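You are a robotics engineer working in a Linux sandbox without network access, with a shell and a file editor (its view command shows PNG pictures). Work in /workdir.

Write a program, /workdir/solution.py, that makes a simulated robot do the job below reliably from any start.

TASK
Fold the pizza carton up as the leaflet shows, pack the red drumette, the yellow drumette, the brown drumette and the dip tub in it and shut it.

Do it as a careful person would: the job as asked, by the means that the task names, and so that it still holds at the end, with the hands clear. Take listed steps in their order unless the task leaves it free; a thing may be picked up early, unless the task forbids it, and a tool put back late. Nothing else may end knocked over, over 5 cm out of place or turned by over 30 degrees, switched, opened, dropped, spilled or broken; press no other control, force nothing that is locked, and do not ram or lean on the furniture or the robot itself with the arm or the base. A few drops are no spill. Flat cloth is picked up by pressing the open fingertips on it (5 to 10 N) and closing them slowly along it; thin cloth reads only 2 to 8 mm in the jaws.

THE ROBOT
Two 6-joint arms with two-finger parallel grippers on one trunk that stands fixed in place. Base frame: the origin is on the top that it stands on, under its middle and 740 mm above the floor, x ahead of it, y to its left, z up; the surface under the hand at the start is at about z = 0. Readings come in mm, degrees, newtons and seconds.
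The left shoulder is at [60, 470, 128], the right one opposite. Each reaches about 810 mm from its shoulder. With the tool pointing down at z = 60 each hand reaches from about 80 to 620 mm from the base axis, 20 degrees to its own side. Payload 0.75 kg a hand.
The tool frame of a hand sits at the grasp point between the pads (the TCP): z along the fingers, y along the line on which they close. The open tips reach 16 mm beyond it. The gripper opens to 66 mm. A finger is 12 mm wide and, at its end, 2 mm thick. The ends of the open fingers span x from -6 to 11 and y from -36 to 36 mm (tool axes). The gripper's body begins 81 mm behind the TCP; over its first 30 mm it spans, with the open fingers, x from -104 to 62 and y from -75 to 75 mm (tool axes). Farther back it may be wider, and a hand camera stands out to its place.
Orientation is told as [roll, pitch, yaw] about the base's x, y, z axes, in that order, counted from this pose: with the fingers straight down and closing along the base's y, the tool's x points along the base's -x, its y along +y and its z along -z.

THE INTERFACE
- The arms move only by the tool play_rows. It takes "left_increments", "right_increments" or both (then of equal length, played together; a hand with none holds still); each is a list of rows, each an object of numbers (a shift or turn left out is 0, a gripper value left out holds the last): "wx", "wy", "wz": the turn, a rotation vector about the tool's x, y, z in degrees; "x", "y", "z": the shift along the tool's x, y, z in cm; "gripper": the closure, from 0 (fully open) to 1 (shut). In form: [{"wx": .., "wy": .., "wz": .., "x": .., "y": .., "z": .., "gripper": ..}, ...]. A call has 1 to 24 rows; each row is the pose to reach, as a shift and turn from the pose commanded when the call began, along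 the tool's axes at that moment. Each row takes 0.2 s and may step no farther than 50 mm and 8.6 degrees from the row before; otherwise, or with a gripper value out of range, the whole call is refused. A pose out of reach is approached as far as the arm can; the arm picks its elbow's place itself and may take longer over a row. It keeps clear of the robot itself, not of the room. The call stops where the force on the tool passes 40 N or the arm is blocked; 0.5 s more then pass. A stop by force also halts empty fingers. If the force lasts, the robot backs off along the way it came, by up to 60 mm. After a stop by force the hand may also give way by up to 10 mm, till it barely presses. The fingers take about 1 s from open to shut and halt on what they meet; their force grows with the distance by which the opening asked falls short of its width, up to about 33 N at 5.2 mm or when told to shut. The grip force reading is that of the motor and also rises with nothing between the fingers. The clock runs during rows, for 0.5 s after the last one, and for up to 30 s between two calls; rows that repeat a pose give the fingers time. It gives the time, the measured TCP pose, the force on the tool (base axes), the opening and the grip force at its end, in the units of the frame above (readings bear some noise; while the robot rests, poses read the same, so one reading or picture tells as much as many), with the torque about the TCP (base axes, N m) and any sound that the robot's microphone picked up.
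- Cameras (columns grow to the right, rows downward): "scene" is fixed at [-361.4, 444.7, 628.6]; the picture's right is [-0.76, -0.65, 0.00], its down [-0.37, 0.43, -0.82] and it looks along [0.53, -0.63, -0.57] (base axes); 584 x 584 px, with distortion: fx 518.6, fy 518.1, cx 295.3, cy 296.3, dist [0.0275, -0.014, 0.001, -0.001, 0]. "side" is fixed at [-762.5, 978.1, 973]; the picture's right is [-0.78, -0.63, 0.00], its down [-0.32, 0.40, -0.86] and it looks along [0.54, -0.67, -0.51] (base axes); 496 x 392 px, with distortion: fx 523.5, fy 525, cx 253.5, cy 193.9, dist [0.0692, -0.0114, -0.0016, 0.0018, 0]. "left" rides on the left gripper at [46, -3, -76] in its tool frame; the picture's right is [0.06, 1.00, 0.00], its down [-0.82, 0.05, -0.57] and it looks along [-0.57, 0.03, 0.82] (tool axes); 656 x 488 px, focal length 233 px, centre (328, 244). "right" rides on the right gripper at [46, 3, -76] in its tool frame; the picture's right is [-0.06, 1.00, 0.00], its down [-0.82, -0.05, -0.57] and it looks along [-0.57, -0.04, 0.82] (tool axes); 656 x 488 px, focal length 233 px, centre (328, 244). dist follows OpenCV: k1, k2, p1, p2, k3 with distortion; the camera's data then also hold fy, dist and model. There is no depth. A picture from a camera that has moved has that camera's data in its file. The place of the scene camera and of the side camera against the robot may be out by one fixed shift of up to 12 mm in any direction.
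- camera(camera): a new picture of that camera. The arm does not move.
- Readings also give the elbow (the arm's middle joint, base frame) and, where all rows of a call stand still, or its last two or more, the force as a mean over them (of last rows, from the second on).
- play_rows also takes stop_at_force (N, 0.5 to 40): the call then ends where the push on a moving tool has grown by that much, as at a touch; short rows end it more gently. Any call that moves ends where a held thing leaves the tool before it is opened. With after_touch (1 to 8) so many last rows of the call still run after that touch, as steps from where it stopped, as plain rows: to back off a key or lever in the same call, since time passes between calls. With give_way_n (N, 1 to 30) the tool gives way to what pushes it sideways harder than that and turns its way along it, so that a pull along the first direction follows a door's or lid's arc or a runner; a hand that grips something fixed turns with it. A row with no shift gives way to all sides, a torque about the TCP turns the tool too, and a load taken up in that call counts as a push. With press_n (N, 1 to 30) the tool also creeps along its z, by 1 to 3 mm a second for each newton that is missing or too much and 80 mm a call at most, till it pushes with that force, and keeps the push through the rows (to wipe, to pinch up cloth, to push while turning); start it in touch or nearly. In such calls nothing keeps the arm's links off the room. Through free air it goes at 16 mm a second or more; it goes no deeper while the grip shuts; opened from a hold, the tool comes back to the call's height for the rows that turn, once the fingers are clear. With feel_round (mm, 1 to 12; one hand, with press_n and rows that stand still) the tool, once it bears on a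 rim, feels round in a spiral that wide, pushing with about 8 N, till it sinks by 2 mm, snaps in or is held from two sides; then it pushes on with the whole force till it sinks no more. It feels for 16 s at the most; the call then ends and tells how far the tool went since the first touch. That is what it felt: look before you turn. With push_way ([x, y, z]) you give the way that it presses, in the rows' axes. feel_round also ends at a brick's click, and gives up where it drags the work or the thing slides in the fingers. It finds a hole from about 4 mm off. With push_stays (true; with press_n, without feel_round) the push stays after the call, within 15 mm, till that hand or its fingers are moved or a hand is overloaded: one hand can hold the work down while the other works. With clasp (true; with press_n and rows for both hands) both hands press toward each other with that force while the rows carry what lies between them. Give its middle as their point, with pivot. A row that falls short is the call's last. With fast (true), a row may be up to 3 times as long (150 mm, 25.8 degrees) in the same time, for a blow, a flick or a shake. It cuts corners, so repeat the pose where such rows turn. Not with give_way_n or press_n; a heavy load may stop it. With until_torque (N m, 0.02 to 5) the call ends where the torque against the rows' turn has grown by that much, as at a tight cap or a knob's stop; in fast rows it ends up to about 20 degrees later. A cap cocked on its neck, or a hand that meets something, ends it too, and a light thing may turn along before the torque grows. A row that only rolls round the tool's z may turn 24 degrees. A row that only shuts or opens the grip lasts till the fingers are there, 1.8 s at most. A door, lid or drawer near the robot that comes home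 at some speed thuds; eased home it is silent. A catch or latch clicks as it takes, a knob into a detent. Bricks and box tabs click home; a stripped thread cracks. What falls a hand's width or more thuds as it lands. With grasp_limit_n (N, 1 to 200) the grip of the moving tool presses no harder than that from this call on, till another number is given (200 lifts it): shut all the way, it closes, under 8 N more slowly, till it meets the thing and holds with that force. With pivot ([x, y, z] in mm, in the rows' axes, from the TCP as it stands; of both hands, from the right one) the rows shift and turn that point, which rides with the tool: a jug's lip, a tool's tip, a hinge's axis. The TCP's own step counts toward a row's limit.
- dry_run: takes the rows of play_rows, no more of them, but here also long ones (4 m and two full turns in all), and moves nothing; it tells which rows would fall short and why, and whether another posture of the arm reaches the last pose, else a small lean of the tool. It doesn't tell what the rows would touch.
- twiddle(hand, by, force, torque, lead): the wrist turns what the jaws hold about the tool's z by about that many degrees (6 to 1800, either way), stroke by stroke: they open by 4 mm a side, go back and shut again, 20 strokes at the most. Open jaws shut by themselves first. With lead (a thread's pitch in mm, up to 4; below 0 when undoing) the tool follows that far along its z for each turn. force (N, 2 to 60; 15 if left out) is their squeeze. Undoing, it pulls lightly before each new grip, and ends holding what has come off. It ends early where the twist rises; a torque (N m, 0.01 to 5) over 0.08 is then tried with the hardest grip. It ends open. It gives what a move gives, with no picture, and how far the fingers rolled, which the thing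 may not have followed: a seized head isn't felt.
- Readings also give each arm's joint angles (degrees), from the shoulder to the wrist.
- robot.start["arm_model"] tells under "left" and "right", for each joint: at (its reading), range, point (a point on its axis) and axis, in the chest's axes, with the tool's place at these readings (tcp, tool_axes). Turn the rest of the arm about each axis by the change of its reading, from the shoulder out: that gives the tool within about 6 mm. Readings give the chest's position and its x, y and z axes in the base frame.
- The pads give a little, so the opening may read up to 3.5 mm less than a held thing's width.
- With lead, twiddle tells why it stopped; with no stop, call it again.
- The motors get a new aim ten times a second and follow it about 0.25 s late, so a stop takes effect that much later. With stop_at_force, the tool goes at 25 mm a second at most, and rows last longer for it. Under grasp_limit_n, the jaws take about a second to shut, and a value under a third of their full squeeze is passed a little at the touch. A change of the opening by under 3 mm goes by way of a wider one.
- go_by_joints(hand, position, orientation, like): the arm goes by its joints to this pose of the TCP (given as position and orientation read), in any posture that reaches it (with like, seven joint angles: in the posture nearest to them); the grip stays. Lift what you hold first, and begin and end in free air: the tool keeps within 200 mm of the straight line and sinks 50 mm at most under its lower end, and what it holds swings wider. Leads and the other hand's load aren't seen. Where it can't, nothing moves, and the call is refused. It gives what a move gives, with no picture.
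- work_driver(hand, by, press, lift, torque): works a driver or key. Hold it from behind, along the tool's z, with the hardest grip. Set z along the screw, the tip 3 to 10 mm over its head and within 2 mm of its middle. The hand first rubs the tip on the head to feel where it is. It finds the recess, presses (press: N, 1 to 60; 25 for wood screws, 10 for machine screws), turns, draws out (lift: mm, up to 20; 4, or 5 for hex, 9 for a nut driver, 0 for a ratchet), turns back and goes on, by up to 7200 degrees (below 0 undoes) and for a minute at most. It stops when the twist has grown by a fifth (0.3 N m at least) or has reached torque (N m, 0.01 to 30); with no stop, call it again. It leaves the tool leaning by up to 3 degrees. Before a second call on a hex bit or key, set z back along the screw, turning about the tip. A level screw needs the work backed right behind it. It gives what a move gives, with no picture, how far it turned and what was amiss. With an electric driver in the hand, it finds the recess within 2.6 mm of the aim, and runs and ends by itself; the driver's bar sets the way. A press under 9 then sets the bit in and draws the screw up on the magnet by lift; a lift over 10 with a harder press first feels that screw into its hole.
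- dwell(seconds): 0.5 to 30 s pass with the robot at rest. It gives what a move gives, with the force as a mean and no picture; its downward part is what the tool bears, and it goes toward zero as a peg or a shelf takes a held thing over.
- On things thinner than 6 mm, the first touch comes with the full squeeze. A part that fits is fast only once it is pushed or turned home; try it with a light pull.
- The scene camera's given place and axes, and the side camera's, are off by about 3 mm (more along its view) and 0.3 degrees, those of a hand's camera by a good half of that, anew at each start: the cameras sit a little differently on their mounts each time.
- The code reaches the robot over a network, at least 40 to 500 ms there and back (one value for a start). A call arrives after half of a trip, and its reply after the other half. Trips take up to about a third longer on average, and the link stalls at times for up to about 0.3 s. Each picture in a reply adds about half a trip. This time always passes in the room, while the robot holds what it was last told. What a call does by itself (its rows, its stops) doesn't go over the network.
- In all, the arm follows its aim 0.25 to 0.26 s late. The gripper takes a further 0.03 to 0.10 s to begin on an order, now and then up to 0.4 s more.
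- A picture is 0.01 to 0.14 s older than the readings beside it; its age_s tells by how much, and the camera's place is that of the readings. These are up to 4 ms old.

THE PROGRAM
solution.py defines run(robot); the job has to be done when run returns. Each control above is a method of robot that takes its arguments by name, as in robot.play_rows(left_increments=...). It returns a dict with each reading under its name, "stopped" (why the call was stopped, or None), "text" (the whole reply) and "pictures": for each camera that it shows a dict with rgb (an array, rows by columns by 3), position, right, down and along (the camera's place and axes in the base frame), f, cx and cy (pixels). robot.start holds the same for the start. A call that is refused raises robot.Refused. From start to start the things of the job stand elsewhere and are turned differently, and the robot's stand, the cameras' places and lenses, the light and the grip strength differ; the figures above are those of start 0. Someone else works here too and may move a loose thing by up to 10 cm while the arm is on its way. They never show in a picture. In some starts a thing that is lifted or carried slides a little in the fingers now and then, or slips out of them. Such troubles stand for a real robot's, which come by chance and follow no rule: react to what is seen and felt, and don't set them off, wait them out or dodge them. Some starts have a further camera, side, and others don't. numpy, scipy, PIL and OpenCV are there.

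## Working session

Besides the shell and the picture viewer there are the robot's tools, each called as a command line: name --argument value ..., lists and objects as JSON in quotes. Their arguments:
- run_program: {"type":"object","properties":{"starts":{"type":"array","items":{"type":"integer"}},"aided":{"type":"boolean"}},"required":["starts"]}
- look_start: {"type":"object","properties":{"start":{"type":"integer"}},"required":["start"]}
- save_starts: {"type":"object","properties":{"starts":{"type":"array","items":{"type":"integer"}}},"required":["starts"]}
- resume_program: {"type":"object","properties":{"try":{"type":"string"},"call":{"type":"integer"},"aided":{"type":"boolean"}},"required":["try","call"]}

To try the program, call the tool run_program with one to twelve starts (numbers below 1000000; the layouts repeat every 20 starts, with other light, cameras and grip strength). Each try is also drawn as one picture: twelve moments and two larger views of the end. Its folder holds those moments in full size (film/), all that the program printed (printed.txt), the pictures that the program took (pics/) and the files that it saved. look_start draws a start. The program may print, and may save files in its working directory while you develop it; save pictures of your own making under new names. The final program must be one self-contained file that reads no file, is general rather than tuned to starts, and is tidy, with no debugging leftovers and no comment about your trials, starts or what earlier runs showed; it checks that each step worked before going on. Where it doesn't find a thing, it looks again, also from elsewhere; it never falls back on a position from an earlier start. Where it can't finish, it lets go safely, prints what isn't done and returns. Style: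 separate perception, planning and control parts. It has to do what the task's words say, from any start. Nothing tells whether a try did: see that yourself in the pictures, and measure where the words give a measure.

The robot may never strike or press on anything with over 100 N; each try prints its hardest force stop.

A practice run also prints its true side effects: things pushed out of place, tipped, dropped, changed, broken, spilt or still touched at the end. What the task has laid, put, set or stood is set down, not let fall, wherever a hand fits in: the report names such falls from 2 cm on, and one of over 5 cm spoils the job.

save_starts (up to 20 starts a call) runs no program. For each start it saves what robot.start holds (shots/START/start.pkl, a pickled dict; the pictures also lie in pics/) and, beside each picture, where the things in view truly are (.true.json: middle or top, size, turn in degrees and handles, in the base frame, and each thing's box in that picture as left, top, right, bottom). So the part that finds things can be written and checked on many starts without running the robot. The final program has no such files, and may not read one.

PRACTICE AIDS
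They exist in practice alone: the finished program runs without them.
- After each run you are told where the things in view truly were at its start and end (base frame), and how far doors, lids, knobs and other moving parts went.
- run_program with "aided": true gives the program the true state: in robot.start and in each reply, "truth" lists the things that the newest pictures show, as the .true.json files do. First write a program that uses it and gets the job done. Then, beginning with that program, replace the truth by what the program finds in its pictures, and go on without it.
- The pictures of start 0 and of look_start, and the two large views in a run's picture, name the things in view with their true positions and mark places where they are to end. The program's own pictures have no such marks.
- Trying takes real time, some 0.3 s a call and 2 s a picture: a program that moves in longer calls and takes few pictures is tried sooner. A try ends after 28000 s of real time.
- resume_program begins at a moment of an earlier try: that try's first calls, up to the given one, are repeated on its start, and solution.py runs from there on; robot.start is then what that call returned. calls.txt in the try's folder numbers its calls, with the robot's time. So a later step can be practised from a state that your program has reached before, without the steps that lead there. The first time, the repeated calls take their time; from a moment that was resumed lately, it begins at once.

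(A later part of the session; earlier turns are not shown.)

View /workdir/tmp/scenes6.png

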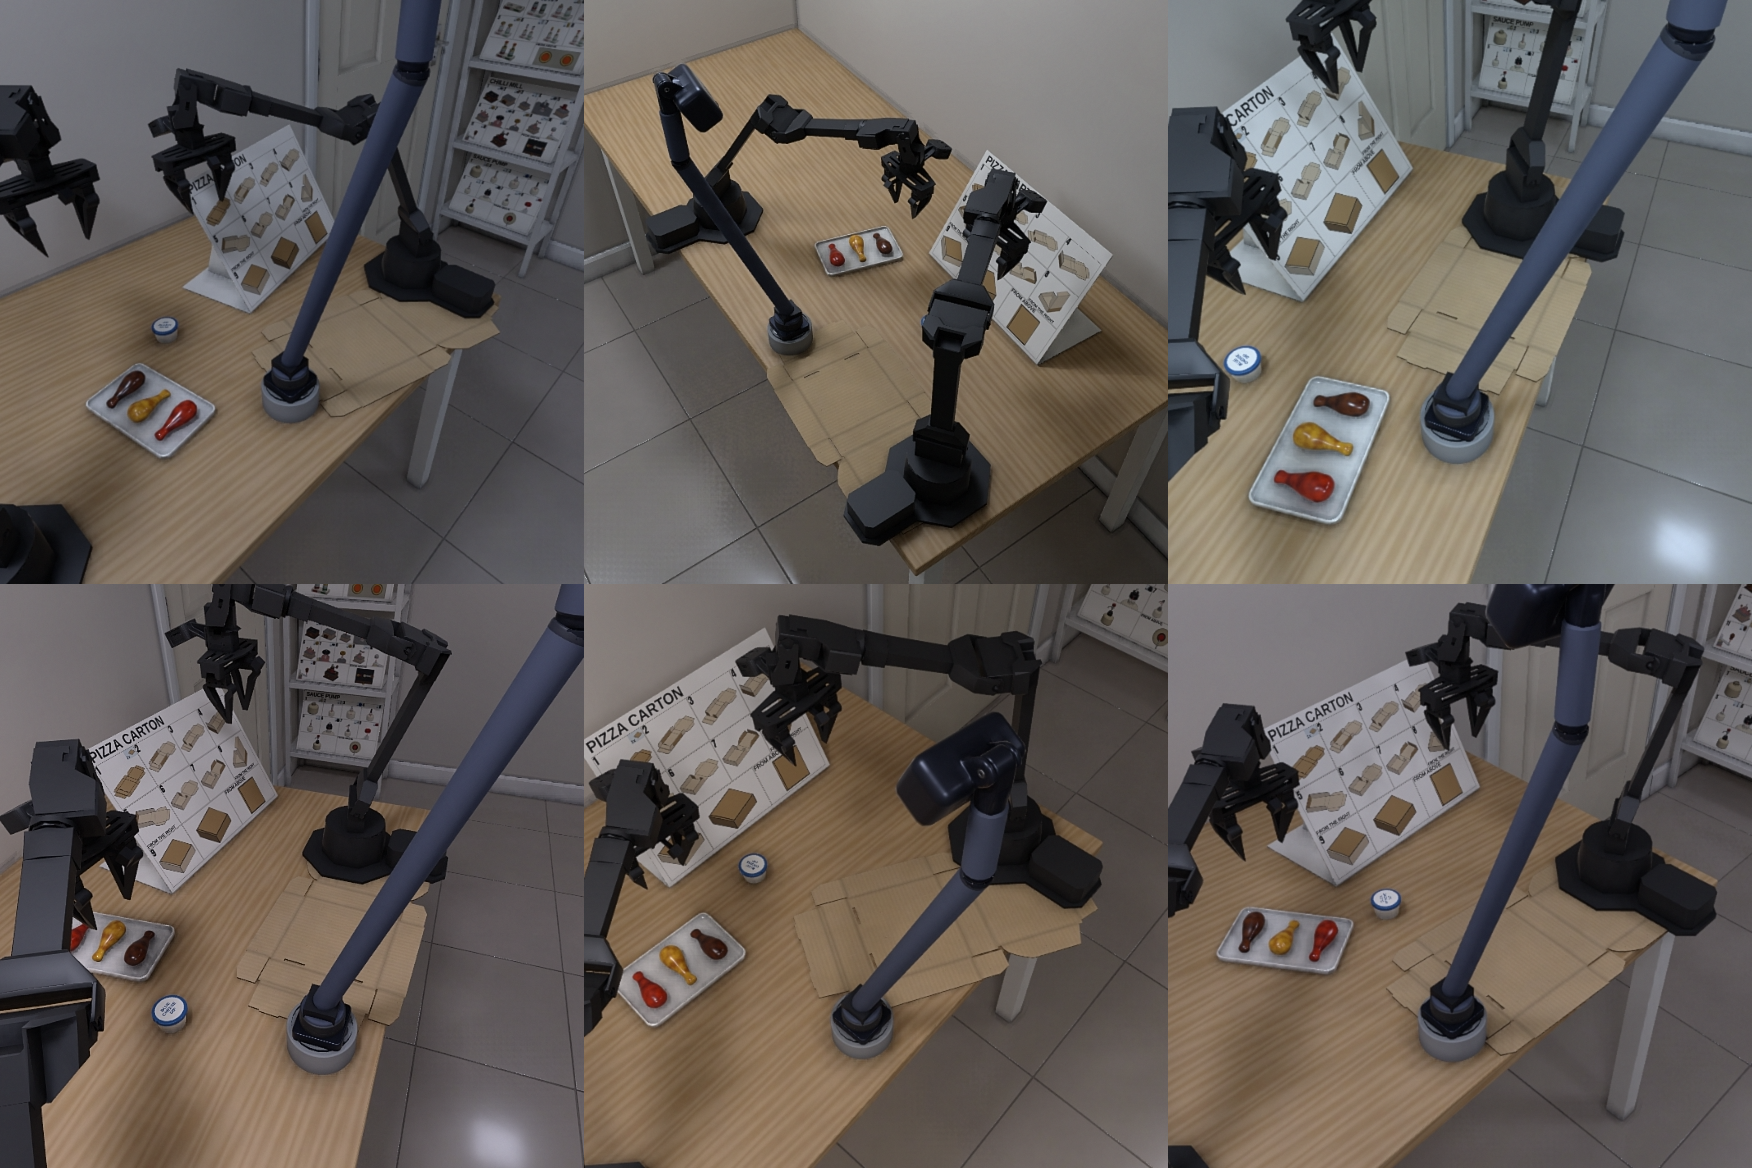

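View /workdir/tmp/scenes12.png

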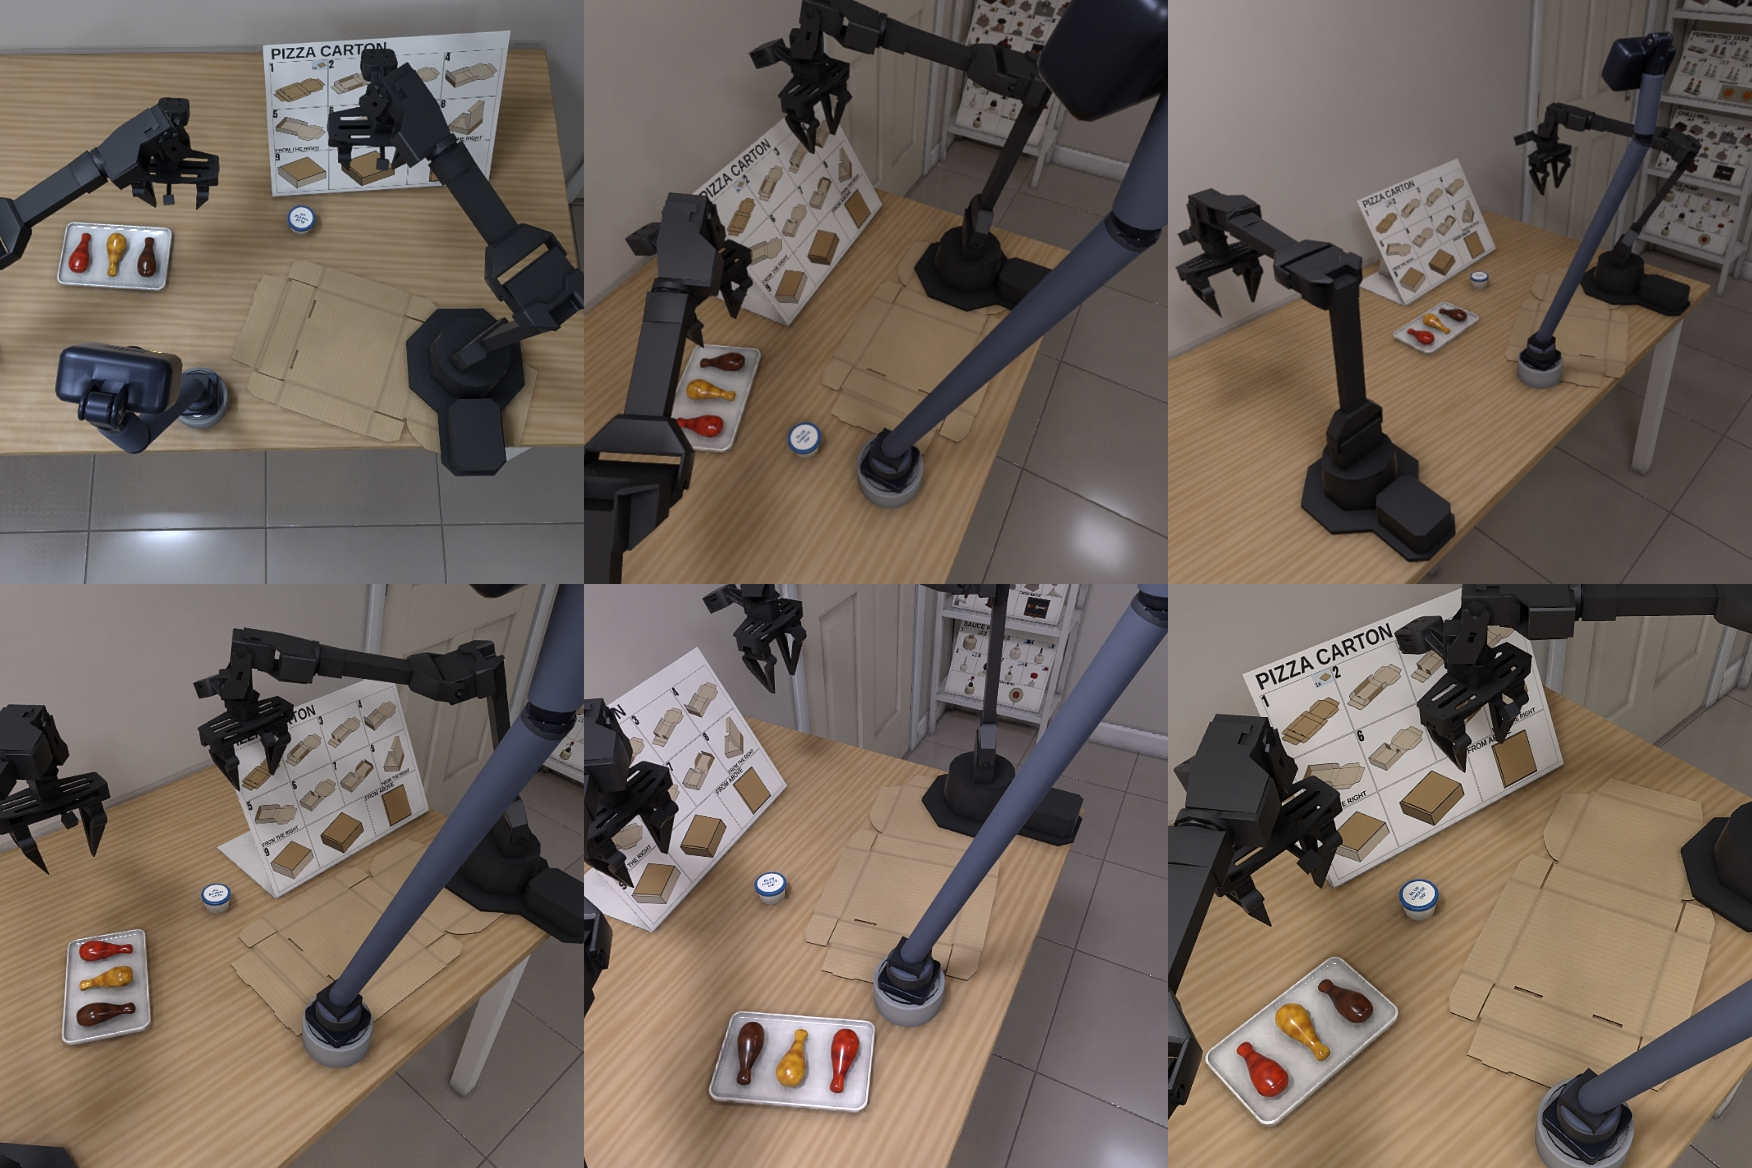

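```bash
cd /workdir && python3 -c "
import json,pickle,glob,numpy as np
parts={}
for i in range(20):
    th={}
    for f in glob.glob(f'shots/{i}/pics/*.true.json'):
        for t in json.load(open(f))['things']: th[t['name']]=t
    c=np.array(th['pizza carton']['centre']); a=np.radians(th['pizza carton']['yaw'])
    R=np.array([[np.cos(a),-np.sin(a),0],[np.sin(a),np.cos(a),0],[0,0,1]])
    for n,t in th.items():
        if n.startswith('pizza carton '):
            d=parts.setdefault(n,{})
            for k in ('centre','pivot','top'):
                if k in t: d.setdefault(k,[]).append(R.T@(np.array(t[k])-c))
            if 'handles' in t: d.setdefault('handles',[]).append((np.array(t['handles'])-c)@R)
            if 'axis' in t: d.setdefault('axis',[]).append(R.T@np.array(t['axis']))
            d['so']=t.get('shut_open'); d['keys']=list(t)
for n,d in parts.items():
    print(n,len(d.get('centre',[])),{k:(np.round(np.mean(v,0),1).tolist() if k not in('so','keys') else v) for k,v in d.items() if k!='keys'})
"
python3 -c "
from PIL import Image
im=Image.open('/workdir/shots/17/pics/000_scene.png').crop((60,20,420,320)).resize((1440,1200),Image.LANCZOS); im.save('/workdir/tmp/a.png')"

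```

```text
pizza carton inside 0 {'top': [-0.0, 2.0, 1.0], 'so': None}
pizza carton left side 20 {'centre': [-115.7, 0.4, 0.0], 'pivot': [-91.5, 0.3, 0.0], 'axis': [0.0, 1.0, 0.0], 'so': [90.0, 0.0]}
pizza carton left back ear 20 {'centre': [-115.3, 110.7, 0.0], 'pivot': [-116.0, 83.6, 0.0], 'handles': [[-105.6, 131.1, 0.0]], 'axis': [1.0, -0.0, 0.0], 'so': [90.0, 0.0]}
pizza carton left front ear 19 {'centre': [-115.8, -112.1, 0.0], 'pivot': [-116.5, -82.7, 0.0], 'handles': [[-106.2, -134.8, 0.0]], 'axis': [-1.0, 0.0, 0.0], 'so': [90.0, 0.0]}
pizza carton inner wall 18 {'centre': [-0.5, -165.0, 0.0], 'pivot': [-0.4, -141.2, 0.0], 'handles': [[-0.7, -180.5, 0.0]], 'axis': [-1.0, 0.0, 0.0], 'so': [90.0, 0.0]}
pizza carton left lid wing 11 {'centre': [-104.7, 219.7, 0.0], 'pivot': [-86.4, 216.8, 0.0], 'handles': [[-118.2, 231.0, 0.0]], 'axis': [0.0, 1.0, 0.0], 'so': [90.0, 0.0]}
pizza carton wall top 19 {'centre': [-0.3, -138.1, 0.0], 'pivot': [-0.3, -134.4, 0.0], 'axis': [-1.0, 0.0, 0.0], 'so': [90.0, 0.0]}
pizza carton front wall 17 {'centre': [-0.4, -110.7, 0.0], 'pivot': [-0.1, -86.5, 0.0], 'axis': [-1.0, 0.0, 0.0], 'so': [90.0, 0.0]}
pizza carton back wall 16 {'centre': [0.2, 111.0, 0.0], 'pivot': [0.2, 86.8, 0.0], 'axis': [1.0, -0.0, 0.0], 'so': [90.0, 0.0]}
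pizza carton lid 6 {'centre': [0.6, 216.6, 0.0], 'pivot': [0.4, 134.7, 0.0], 'axis': [1.0, -0.0, 0.0], 'so': [90.0, 0.0]}
pizza carton right front ear 8 {'centre': [115.5, -112.3, 0.0], 'pivot': [116.0, -83.1, 0.0], 'handles': [[111.2, -135.1, 0.0]], 'axis': [-1.0, -0.0, 0.0], 'so': [90.0, 0.0]}
pizza carton lid flap 1 {'centre': [0.0, 317.1, 0.0], 'pivot': [-0.3, 298.3, 0.0], 'handles': [[-0.6, 329.6, 0.0]], 'axis': [1.0, 0.0, 0.0], 'so': [90.0, 0.0]}
pizza carton right lid wing 1 {'centre': [105.2, 220.2, 0.0], 'pivot': [86.9, 216.9, 0.0], 'handles': [[118.9, 230.2, 0.0]], 'axis': [0.0, -1.0, 0.0], 'so': [90.0, 0.0]}
pizza carton right back ear 1 {'centre': [115.2, 110.7, 0.0], 'pivot': [116.4, 83.4, 0.0], 'handles': [[110.5, 130.8, 0.0]], 'axis': [1.0, 0.0, 0.0], 'so': [90.0, 0.0]}
pizza carton right side 1 {'centre': [115.9, -0.0, 0.0], 'pivot': [91.7, -0.3, 0.0], 'axis': [0.0, -1.0, 0.0], 'so': [90.0, 0.0]}
```

View /workdir/tmp/a.png

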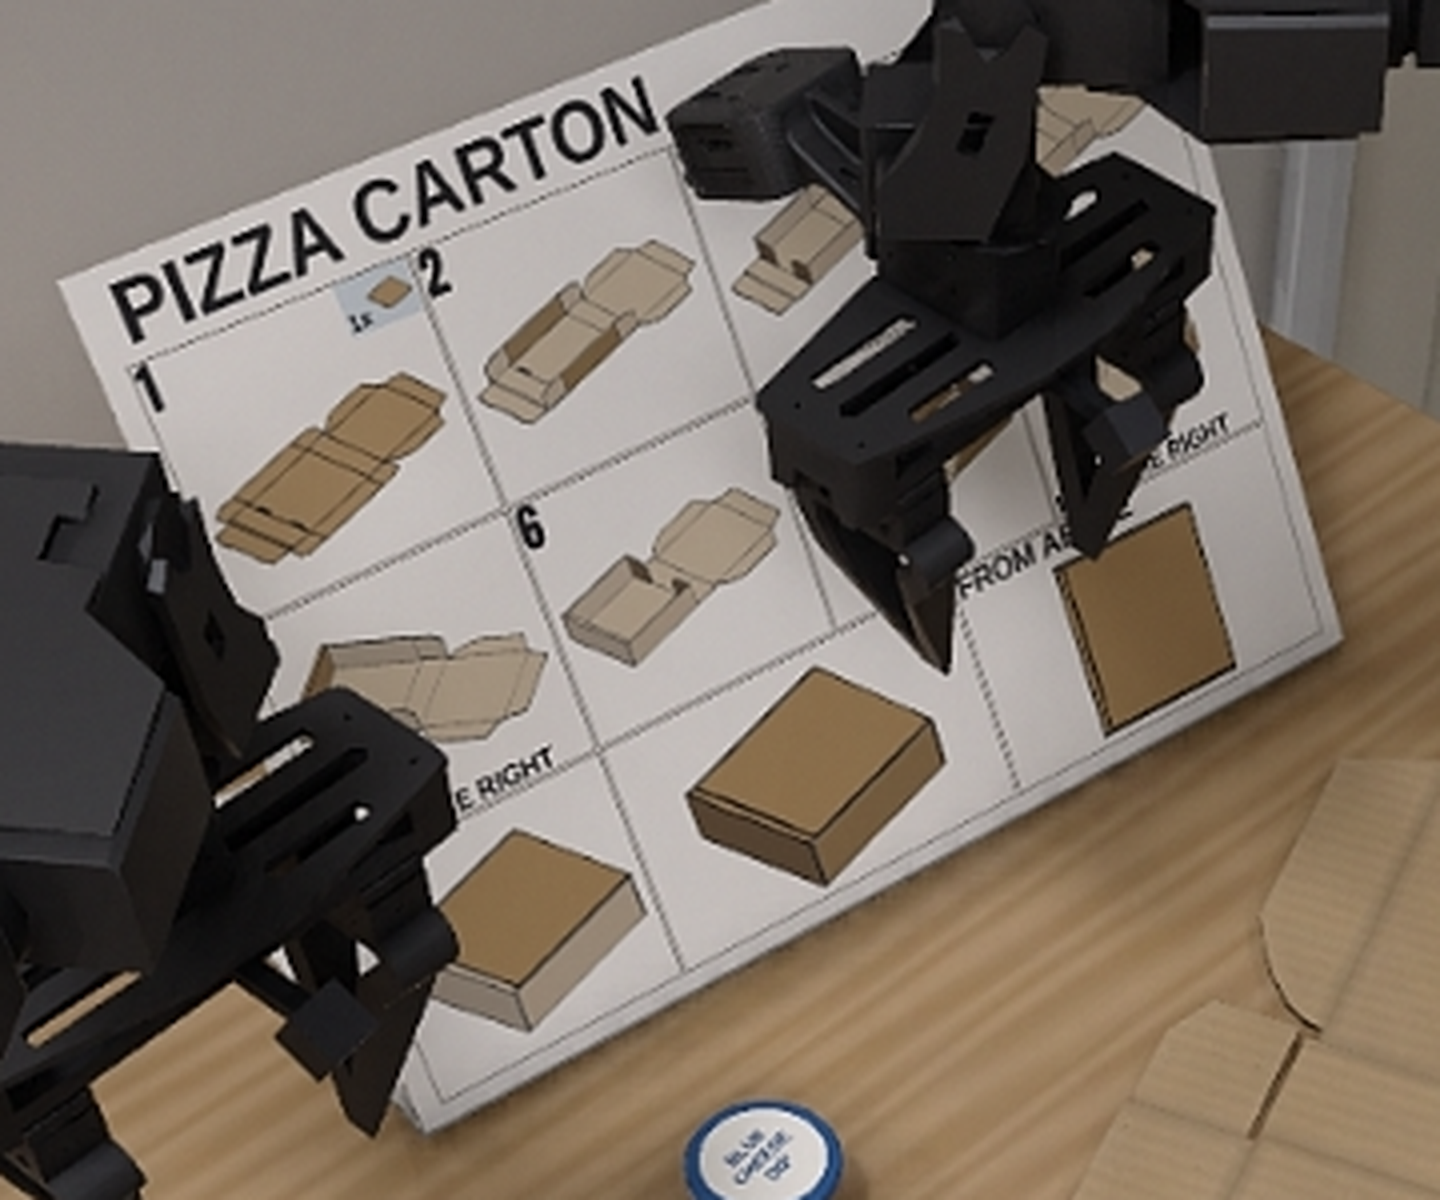

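run_program --starts '[0]' --aided true

```text
start 0: the program ran to its end; ended at 8 s after 8 calls; force stops 0; side effects: none; picture: runs/002_start0/film.png
truly, at the start (base frame, mm): pizza carton middle [32.0, -186.0, 2.0], turned 175.0 degrees; red drumette middle [246.0, 200.0, 18.0], turned 30.0 degrees; pizza carton inside top [31.0, -188.0, 3.0], turned 175.0 degrees; yellow drumette middle [281.0, 148.0, 19.0], turned -148.0 degrees; brown drumette middle [315.0, 98.0, 18.0], turned 38.0 degrees; dip tub middle [302.0, -92.0, 17.0], turned 98.0 degrees; leaflet middle [476.0, -276.0, 133.0], turned -93.0 degrees; oblong dish middle [281.0, 149.0, 6.0], turned 34.0 degrees; pizza carton left side middle [147.0, -197.0, 2.0], turned to 0.0 degrees (shut 90.0, open 0.0); pizza carton left back ear middle [136.0, -307.0, 2.0], turned to 0.0 degrees (shut 90.0, open 0.0); pizza carton left front ear middle [157.0, -85.0, 2.0], turned to -0.0 degrees (shut 90.0, open 0.0); pizza carton inner wall middle [47.0, -22.0, 2.0], turned to -0.0 degrees (shut 90.0, open 0.0); pizza carton left lid wing middle [116.0, -414.0, 2.0], turned to 0.0 degrees (shut 90.0, open 0.0); pizza carton wall top middle [45.0, -48.0, 2.0], turned to -0.0 degrees (shut 90.0, open 0.0); pizza carton front wall middle [42.0, -76.0, 2.0], turned to -0.0 degrees (shut 90.0, open 0.0); pizza carton back wall middle [21.0, -296.0, 2.0], turned to -0.0 degrees (shut 90.0, open 0.0)
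truly, at the end (base frame, mm): pizza carton middle [32.0, -186.0, 2.0], turned 175.0 degrees; red drumette middle [246.0, 200.0, 18.0], turned 30.0 degrees; pizza carton inside top [31.0, -188.0, 3.0], turned 175.0 degrees; yellow drumette middle [281.0, 148.0, 19.0], turned -148.0 degrees; brown drumette middle [315.0, 98.0, 18.0], turned 38.0 degrees; dip tub middle [302.0, -92.0, 17.0], turned 98.0 degrees; pizza carton left side middle [147.0, -197.0, 2.0], turned to 0.0 degrees (shut 90.0, open 0.0); pizza carton left front ear middle [157.0, -85.0, 2.0], turned to -0.0 degrees (shut 90.0, open 0.0); pizza carton inner wall middle [47.0, -22.0, 2.0], turned to -0.0 degrees (shut 90.0, open 0.0); pizza carton wall top middle [45.0, -48.0, 2.0], turned to -0.0 degrees (shut 90.0, open 0.0); pizza carton left back ear middle [136.0, -307.0, 2.0], turned to 0.0 degrees (shut 90.0, open 0.0); pizza carton front wall middle [42.0, -76.0, 2.0], turned to -0.0 degrees (shut 90.0, open 0.0); pizza carton back wall middle [21.0, -296.0, 2.0], turned to -0.0 degrees (shut 90.0, open 0.0); pizza carton right side middle [-84.0, -175.0, 2.0], turned to -0.0 degrees (shut 90.0, open 0.0); pizza carton left lid wing middle [116.0, -414.0, 2.0], turned to 0.0 degrees (shut 90.0, open 0.0); pizza carton right back ear middle [-94.0, -285.0, 2.0], turned to 0.0 degrees (shut 90.0, open 0.0)
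truly, parts that move: pizza carton left side turns from 90 (shut) to 0 (open) degrees: 0 at the start, 0 to 0 on the way, 0 at the end; pizza carton left back ear turns from 90 (shut) to 0 (open) degrees: 0 at the start, 0 to 0 on the way, 0 at the end; pizza carton left front ear turns from 90 (shut) to 0 (open) degrees: -0 at the start, -0 to -0 on the way, -0 at the end; pizza carton inner wall turns from 90 (shut) to 0 (open) degrees: -0 at the start, -0 to -0 on the way, -0 at the end; pizza carton left lid wing turns from 90 (shut) to 0 (open) degrees: 0 at the start, 0 to 0 on the way, 0 at the end; pizza carton wall top turns from 90 (shut) to 0 (open) degrees: -0 at the start, -0 to -0 on the way, -0 at the end; pizza carton front wall turns from 90 (shut) to 0 (open) degrees: -0 at the start, -0 to -0 on the way, -0 at the end; pizza carton back wall turns from 90 (shut) to 0 (open) degrees: -0 at the start, -0 to -0 on the way, -0 at the end
me': 'pizza carton inside', 'top': [31.0, -188.0, 3.0], 'size': [156.0, 136.0], 'yaw': 175.0}, {'name': 'yellow drumette', 'centre': [281.0, 148.0, 19.0], 'size': [82.0, 37.0, 29.0], 'yaw': -148.0, 'tilt': 0, 'foot_top_z': [4.0, 33.0]}, {'name': 'brown drumette', 'centre': [315.0, 98.0, 18.0], 'size': [82.0, 36.0, 28.0], 'yaw': 38.0, 'tilt': 0, 'foot_top_z': [4.0, 32.0]}, {'name': 'dip tub', 'centre': [302.0, -92.0, 17.0], 'size': [52.0, 52.0, 33.0], 'yaw': 98.0, 'tilt': 0, 'foot_top_z': [0.0, 33.0]}, {'name': 'pizza carton left side', 'centre': [147.0, -197.0, 2.0], 'moves': 'turns', 'axis': [-0.1, -1.0, 0.0], 'pivot': [123.0, -195.0, 2.0], 'now': 0.0, 'shut_open': [90.0, 0.0]}, {'name': 'pizza carton left front ear', 'centre': [157.0, -85.0, 2.0], 'handles': [[150.0, -62.0, 2.0]], 'moves': 'turns', 'axis': [1.0, -0.1,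 0.0], 'pivot': [155.0, -114.0, 2.0], 'now': -0.0, 'shut_open': [90.0, 0.0]}, {'name': 'pizza carton inner wall', 'centre': [47.0, -22.0, 2.0], 'handles': [[49.0, -6.0, 2.0]], 'moves': 'turns', 'axis': [1.0, -0.1, 0.0], 'pivot': [45.0, -45.0, 2.0], 'now': -0.0, 'shut_open': [90.0, 0.0]}, {'name': 'pizza carton wall top', 'centre': [45.0, -48.0, 2.0], 'moves': 'turns', 'axis': [1.0, -0.1, 0.0], 'pivot': [44.0, -52.0, 2.0], 'now': -0.0, 'shut_open': [90.0, 0.0]}, {'name': 'pizza carton left back ear', 'centre': [136.0, -307.0, 2.0], 'handles': [[124.0, -326.0, 2.0]], 'moves': 'turns', 'axis': [-1.0, 0.1, 0.0], 'pivot': [139.0, -280.0, 2.0], 'now': 0.0, 'shut_open': [90.0, 0.0]}, {'name': 'pizza carton front wall', 'centre': [42.0, -76.0, 2.0], 'moves': 'turns', 'axis': [1.0, -0.1, 0.0], 'pivot': [40.0, -100.0, 2.0], 'now': -0.0, 'shut_open': [90.0, 0.0]}, {'name': 'pizza carton back wall', 'centre': [21.0, -296.0, 2.0], 'moves': 'turns', 'axis': [-1.0, 0.1, 0.0], 'pivot': [23.0, -272.0, 2.0], 'now': -0.0, 'shut_open': [90.0, 0.0]}, {'name': 'pizza carton right side', 'centre': [-84.0, -175.0, 2.0], 'moves': 'turns', 'axis': [0.1, 1.0, 0.0], 'pivot': [-59.0, -177.0, 2.0], 'now': -0.0, 'shut_open': [90.0, 0.0]}, {'name': 'pizza carton left lid wing', 'centre': [116.0, -414.0, 2.0], 'handles': [[128.0, -427.0, 2.0]], 'moves': 'turns', 'axis': [-0.1, -1.0, 0.0], 'pivot': [98.0, -410.0, 2.0], 'now': 0.0, 'shut_open': [90.0, 0.0]}, {'name': 'pizza carton right back ear', 'centre': [-94.0, -285.0, 2.0], 'handles': [[-92.0, -305.0, 2.0]], 'moves': 'turns', 'axis': [-1.0, 0.1, 0.0], 'pivot': [-92.0, -258.0, 2.0], 'now': 0.0, 'shut_open': [90.0, 0.0]}]
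```

```bash
cd /workdir && ls -R runs/002_start0 | head -60; cat runs/002_start0/calls.txt | cut -c1-200; head -c 2500 runs/002_start0/printed.txt; grep -n "right_position\|right_orient\|GO\|left_position\|left_orient" runs/002_start0/printed.txt | cut -c1-100
```

```text
runs/002_start0:
calls.txt
film
film.png
pics
printed.txt
solution.py

runs/002_start0/film:
00_0s.png
01_0s.png
02_8s.png
03_8s.png
04_8s.png
05_8s.png
06_8s.png
07_8s.png
08_8s.png
09_8s.png
10_8s.png
11_8s.png

runs/002_start0/pics:
000_left.json
000_left.png
000_right.json
000_right.png
000_scene.json
000_scene.png
000_side.json
000_side.png
002_right.json
002_right.png
005_right.json
005_right.png
008_left.json
008_left.png
009_scene.json
009_scene.png
1 1.5 s play_rows
2 1.6 s camera
3 3.1 s play_rows
4 4.6 s play_rows
5 4.7 s camera
6 8.0 s play_rows
7 8.1 s camera
8 8.3 s camera
['Refused', 'start']
GO right [ 260. -270.  230.] [0, -30, 0]
time_s: 1.5
left_position: [340.4, 98.5, 205.7]
left_orientation: [0.7, 0.4, 0.0]
left_wrist_force: [1.6, -1.0, 1.2]
left_wrist_torque: [0.05, 0.08, -0.01]
left_opening: 65.7
left_gripper_force: 0.0
left_joint angles: [53.0, 22.4, 0.0, 63.3, 0.0, 95.2, 52.9]
left_elbow: [162.9, 334.5, 383.5]
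right_position: [261.3, -268.7, 229.9]
right_orientation: [-0.4, -29.5, -0.2]
right_wrist_force: [2.5, 2.6, 2.5]
right_wrist_torque: [0.01, 0.03, -0.04]
right_opening: 66.1
right_gripper_force: 0.0
right_joint angles: [63.1, -24.8, 0.0, 119.0, -27.5, 73.9, 68.4]
right_elbow: [28.3, -534.3, 425.8]
right joints allow a turn about the tool's z of: [100.0, -240.0]
chest position: [-0.1, 0.1, 127.9]
chest axes: [[1.0, 0.0, 0.0], [0.0, 1.0, 0.0], [0.0, 0.0, 1.0]]
['stopped', 'text', 'time_s', 'left_position', 'left_orientation', 'left_wrist_force', 'left_wrist_torque', 'left_opening', 'left_gripper_force', 'left_joint angles', 'left_elbow', 'right_position', 'right_orientation', 'right_wrist_force', 'right_wrist_torque', 'right_opening', 'right_gripper_force', 'right_joint angles', 'right_elbow', "right joints allow a turn about the tool's z of", 'chest position', 'chest axes', 'truth', 'pictures'] []
GO right [ 200. -230.  230.] [0, 0, 0]
time_s: 3.1
left_position: [340.4, 98.5, 205.6]
left_orientation: [0.7, 0.4, 0.0]
left_wrist_force: [0.4, -0.6, 0.7]
left_wrist_torque: [0.01, 0.06, -0.01]
left_opening: 65.7
left_gripper_force: 0.1
left_joint angles: [53.0, 22.4, 0.0, 63.3, 0.0, 95.2, 52.9]
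left_elbow: [162.9, 334.5, 383.5]
right_position: [199.3, -231.9, 230.7]
right_orientation: [0.0, -0.9, 0.2]
right_wrist_force: [-1.7, -3.5, -3.5]
right_wrist_torque: [0.07, -0.04, 0.03]
right_opening: 66.1
right_gripper_force: 0.0
right_joint angles: [60.2, -16.1, 0.0, 106.5, -0.8, 89.1, 60.0]
right_elbow: [47.6, -492.1, 431.6]
right joints allow a turn about the tool's z of: [110.0, -230.0]
chest position: [-0.1, 0.1, 127.9]
chest axes: [[1.0, 0.0, 0.0], [0.0, 1.0, 0.0], [0.0, 0.0, 1.0]]
['stopped', 'text', 'time_s', 'left_position', 'left_orientation', 'left_wrist_force', 'left_wrist_torque', 'left_opening', 'left_gripper_force', 'left_joint angles', 'left_elbow', 'right_position', 'right_orientation', 'right_wrist_force', 'right_wrist_torque', 'right_opening', 'right_gripper_force', 'right_joint angles', 'right_elbow', "right joints allow a turn about the tool's z of", 'chest position', 'chest axes', 'truth', 'pictures']2:GO right [ 260. -270.  230.] [0, -30, 0]
4:left_position: [340.4, 98.5, 205.7]
5:left_orientation: [0.7, 0.4, 0.0]
12:right_position: [261.3, -268.7, 229.9]
13:right_orientation: [-0.4, -29.5, -0.2]
23:['stopped', 'text', 'time_s', 'left_position', 'left_orientation', 'left_wrist_force', 'left_wris
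24:GO right [ 200. -230.  230.] [0, 0, 0]
26:left_position: [340.4, 98.5, 205.6]
27:left_orientation: [0.7, 0.4, 0.0]
34:right_position: [199.3, -231.9, 230.7]
35:right_orientation: [0.0, -0.9, 0.2]
45:['stopped', 'text', 'time_s', 'left_position', 'left_orientation', 'left_wrist_force', 'left_wris
46:GO right [ 100. -200.  200.] [0, 25, 0]
48:left_position: [340.3, 98.5, 205.6]
49:left_orientation: [0.7, 0.4, 0.0]
56:right_position: [103.8, -200.9, 203.4]
57:right_orientation: [0.6, 23.6, 0.3]
67:['stopped', 'text', 'time_s', 'left_position', 'left_orientation', 'left_wrist_force', 'left_wris
68:GO left [150. -20. 200.] [0, 0, -90]
70:left_position: [150.5, -17.5, 202.8]
71:left_orientation: [0.5, 0.0, -89.5]
78:right_position: [102.5, -201.0, 202.1]
79:right_orientation: [0.5, 23.9, 0.2]
89:['stopped', 'text', 'time_s', 'left_position', 'left_orientation', 'left_wrist_force', 'left_wris
```

```bash
cd /workdir && cat > mont.py <<'EOF'
import sys
from PIL import Image, ImageDraw
def mont(files,out,cols=2,scale=1.0):
    ims=[Image.open(f).convert('RGB') for f in files]
    w=int(max(i.width for i in ims)*scale); h=int(max(i.height for i in ims)*scale)
    rows=(len(ims)+cols-1)//cols
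    W=Image.new('RGB',(w*cols,h*rows))
    for k,(im,f) in enumerate(zip(ims,files)):
        im=im.resize((int(im.width*scale),int(im.height*scale)),Image.LANCZOS)
        ImageDraw.Draw(im).text((3,3),f.split('/')[-1][:-4],fill=(255,255,0))
        W.paste(im,(w*(k%cols),h*(k//cols)))
    W.save(out)
if __name__=='__main__':
    mont(sys.argv[3:],'/workdir/tmp/m.png',int(sys.argv[1]),float(sys.argv[2]))
EOF
python3 mont.py 2 1 runs/002_start0/pics/00[2589]*.png
```

```text
(no output)
```

View /workdir/tmp/m.png

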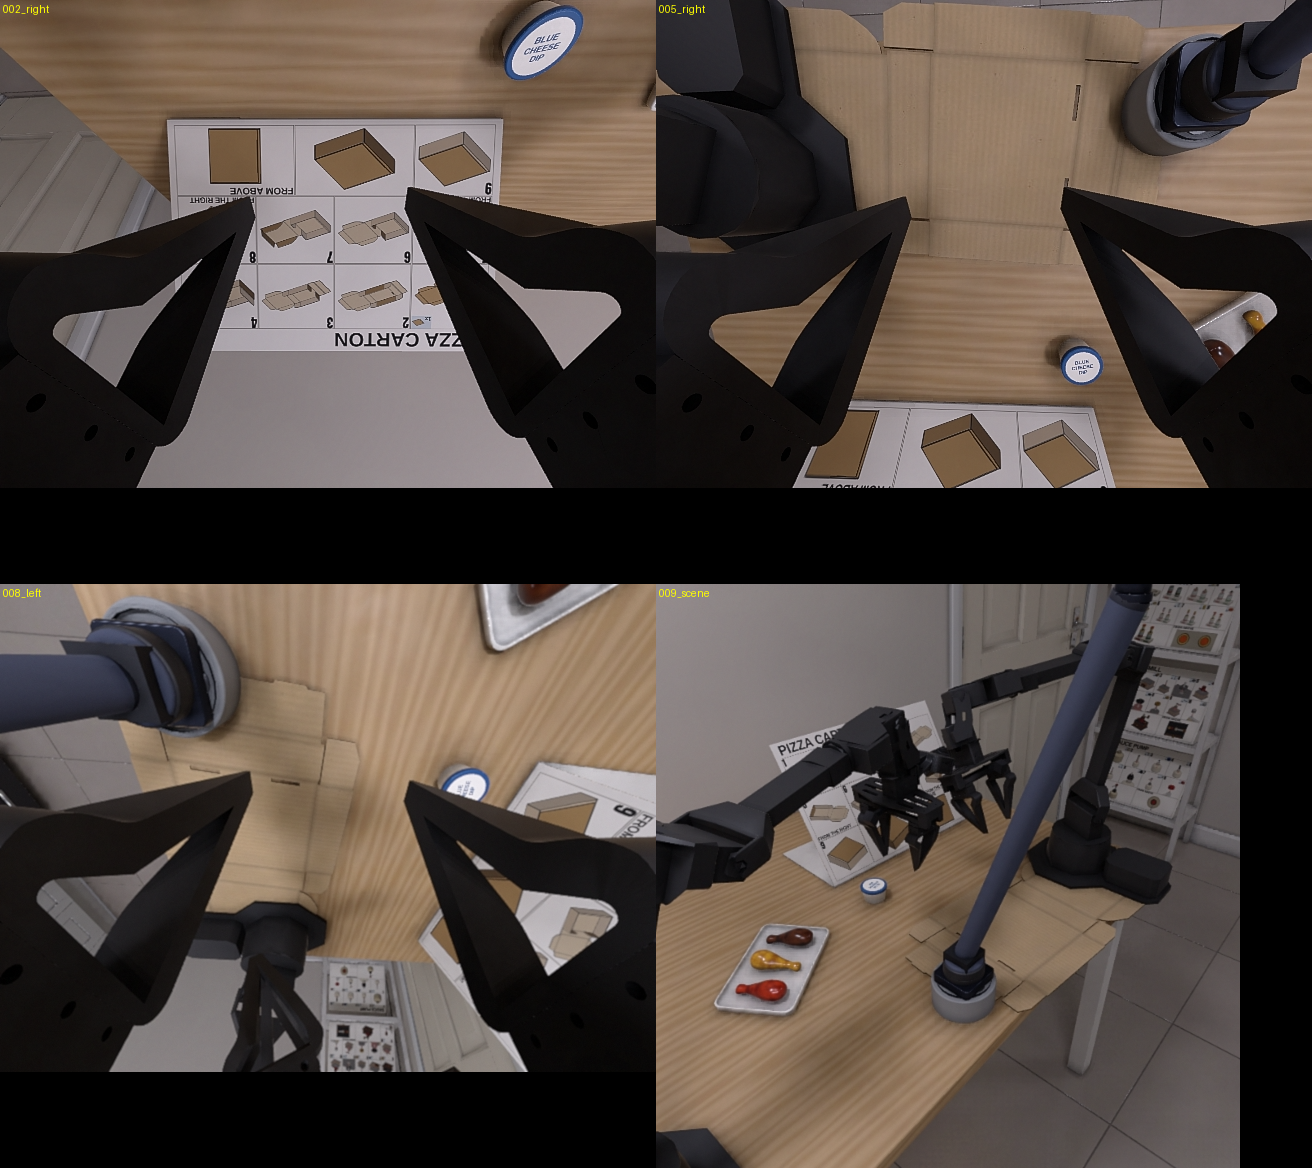

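```bash
cd /workdir && cat > dv.py <<'EOF'
import json,pickle,glob,numpy as np,cv2
def truth(i):
    th={}
    for f in glob.glob(f'/workdir/shots/{i}/pics/*.true.json'):
        for t in json.load(open(f))['things']: th[t['name']]=t
    return th
def start(i): return pickle.load(open(f'/workdir/shots/{i}/start.pkl','rb'))
def loadpic(f):
    p=json.load(open(f[:-4]+'.json')); p={k:(np.array(v) if isinstance(v,list) else v) for k,v in p.items()}
    p['rgb']=cv2.imread(f)[:,:,::-1].copy(); return p
def proj(p,P):
    P=np.asarray(P,float); d=P-p['position']
    z=d@p['along']; x=d@p['right']/z; y=d@p['down']/z
    if 'dist' in p:
        k1,k2,p1,p2,k3=p['dist']; r2=x*x+y*y; k=1+k1*r2+k2*r2*r2+k3*r2**3
        x,y=x*k+2*p1*x*y+p2*(r2+2*x*x), y*k+p1*(r2+2*y*y)+2*p2*x*y
    return np.stack([p['f']*x+p['cx'],p.get('fy',p['f'])*y+p['cy']],-1)
def rect(p,c,yaw,xr,yr,s,z=3):
    xs=np.arange(xr[0],xr[1],1/s); ys=np.arange(yr[1],yr[0],-1/s)
    X,Y=np.meshgrid(xs,ys); a=np.radians(yaw)
    P=np.stack([c[0]+X*np.cos(a)-Y*np.sin(a),c[1]+X*np.sin(a)+Y*np.cos(a),0*X+z],-1)
    uv=proj(p,P).astype(np.float32)
    return cv2.remap(p['rgb'],uv[...,0],uv[...,1],cv2.INTER_CUBIC)
def save(f,im): cv2.imwrite(f,np.ascontiguousarray(im[:,:,::-1]))
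EOF
python3 -c "
from dv import *
ims=[]
for i in (17,4):
    t=truth(i)['pizza carton']; im=rect(start(i)['pictures']['scene'],t['centre'],t['yaw'],(-170,170),(-220,360),2.2)
    im=np.clip((im.astype(float)-60)*2,0,255).astype(np.uint8)
    for x in range(-150,170,50): cv2.putText(im,str(x),(int((x+170)*2.2),12),0,.4,(0,0,255)); cv2.line(im,(int((x+170)*2.2),0),(int((x+170)*2.2),20),(0,0,255))
    for y in range(-200,360,50): cv2.putText(im,str(y),(0,int((360-y)*2.2)),0,.4,(0,0,255)); cv2.line(im,(0,int((360-y)*2.2)),(30,int((360-y)*2.2)),(0,0,255))
    ims.append(im)
save('tmp/a.png',np.hstack(ims))
"
```

```text
(no output)
```

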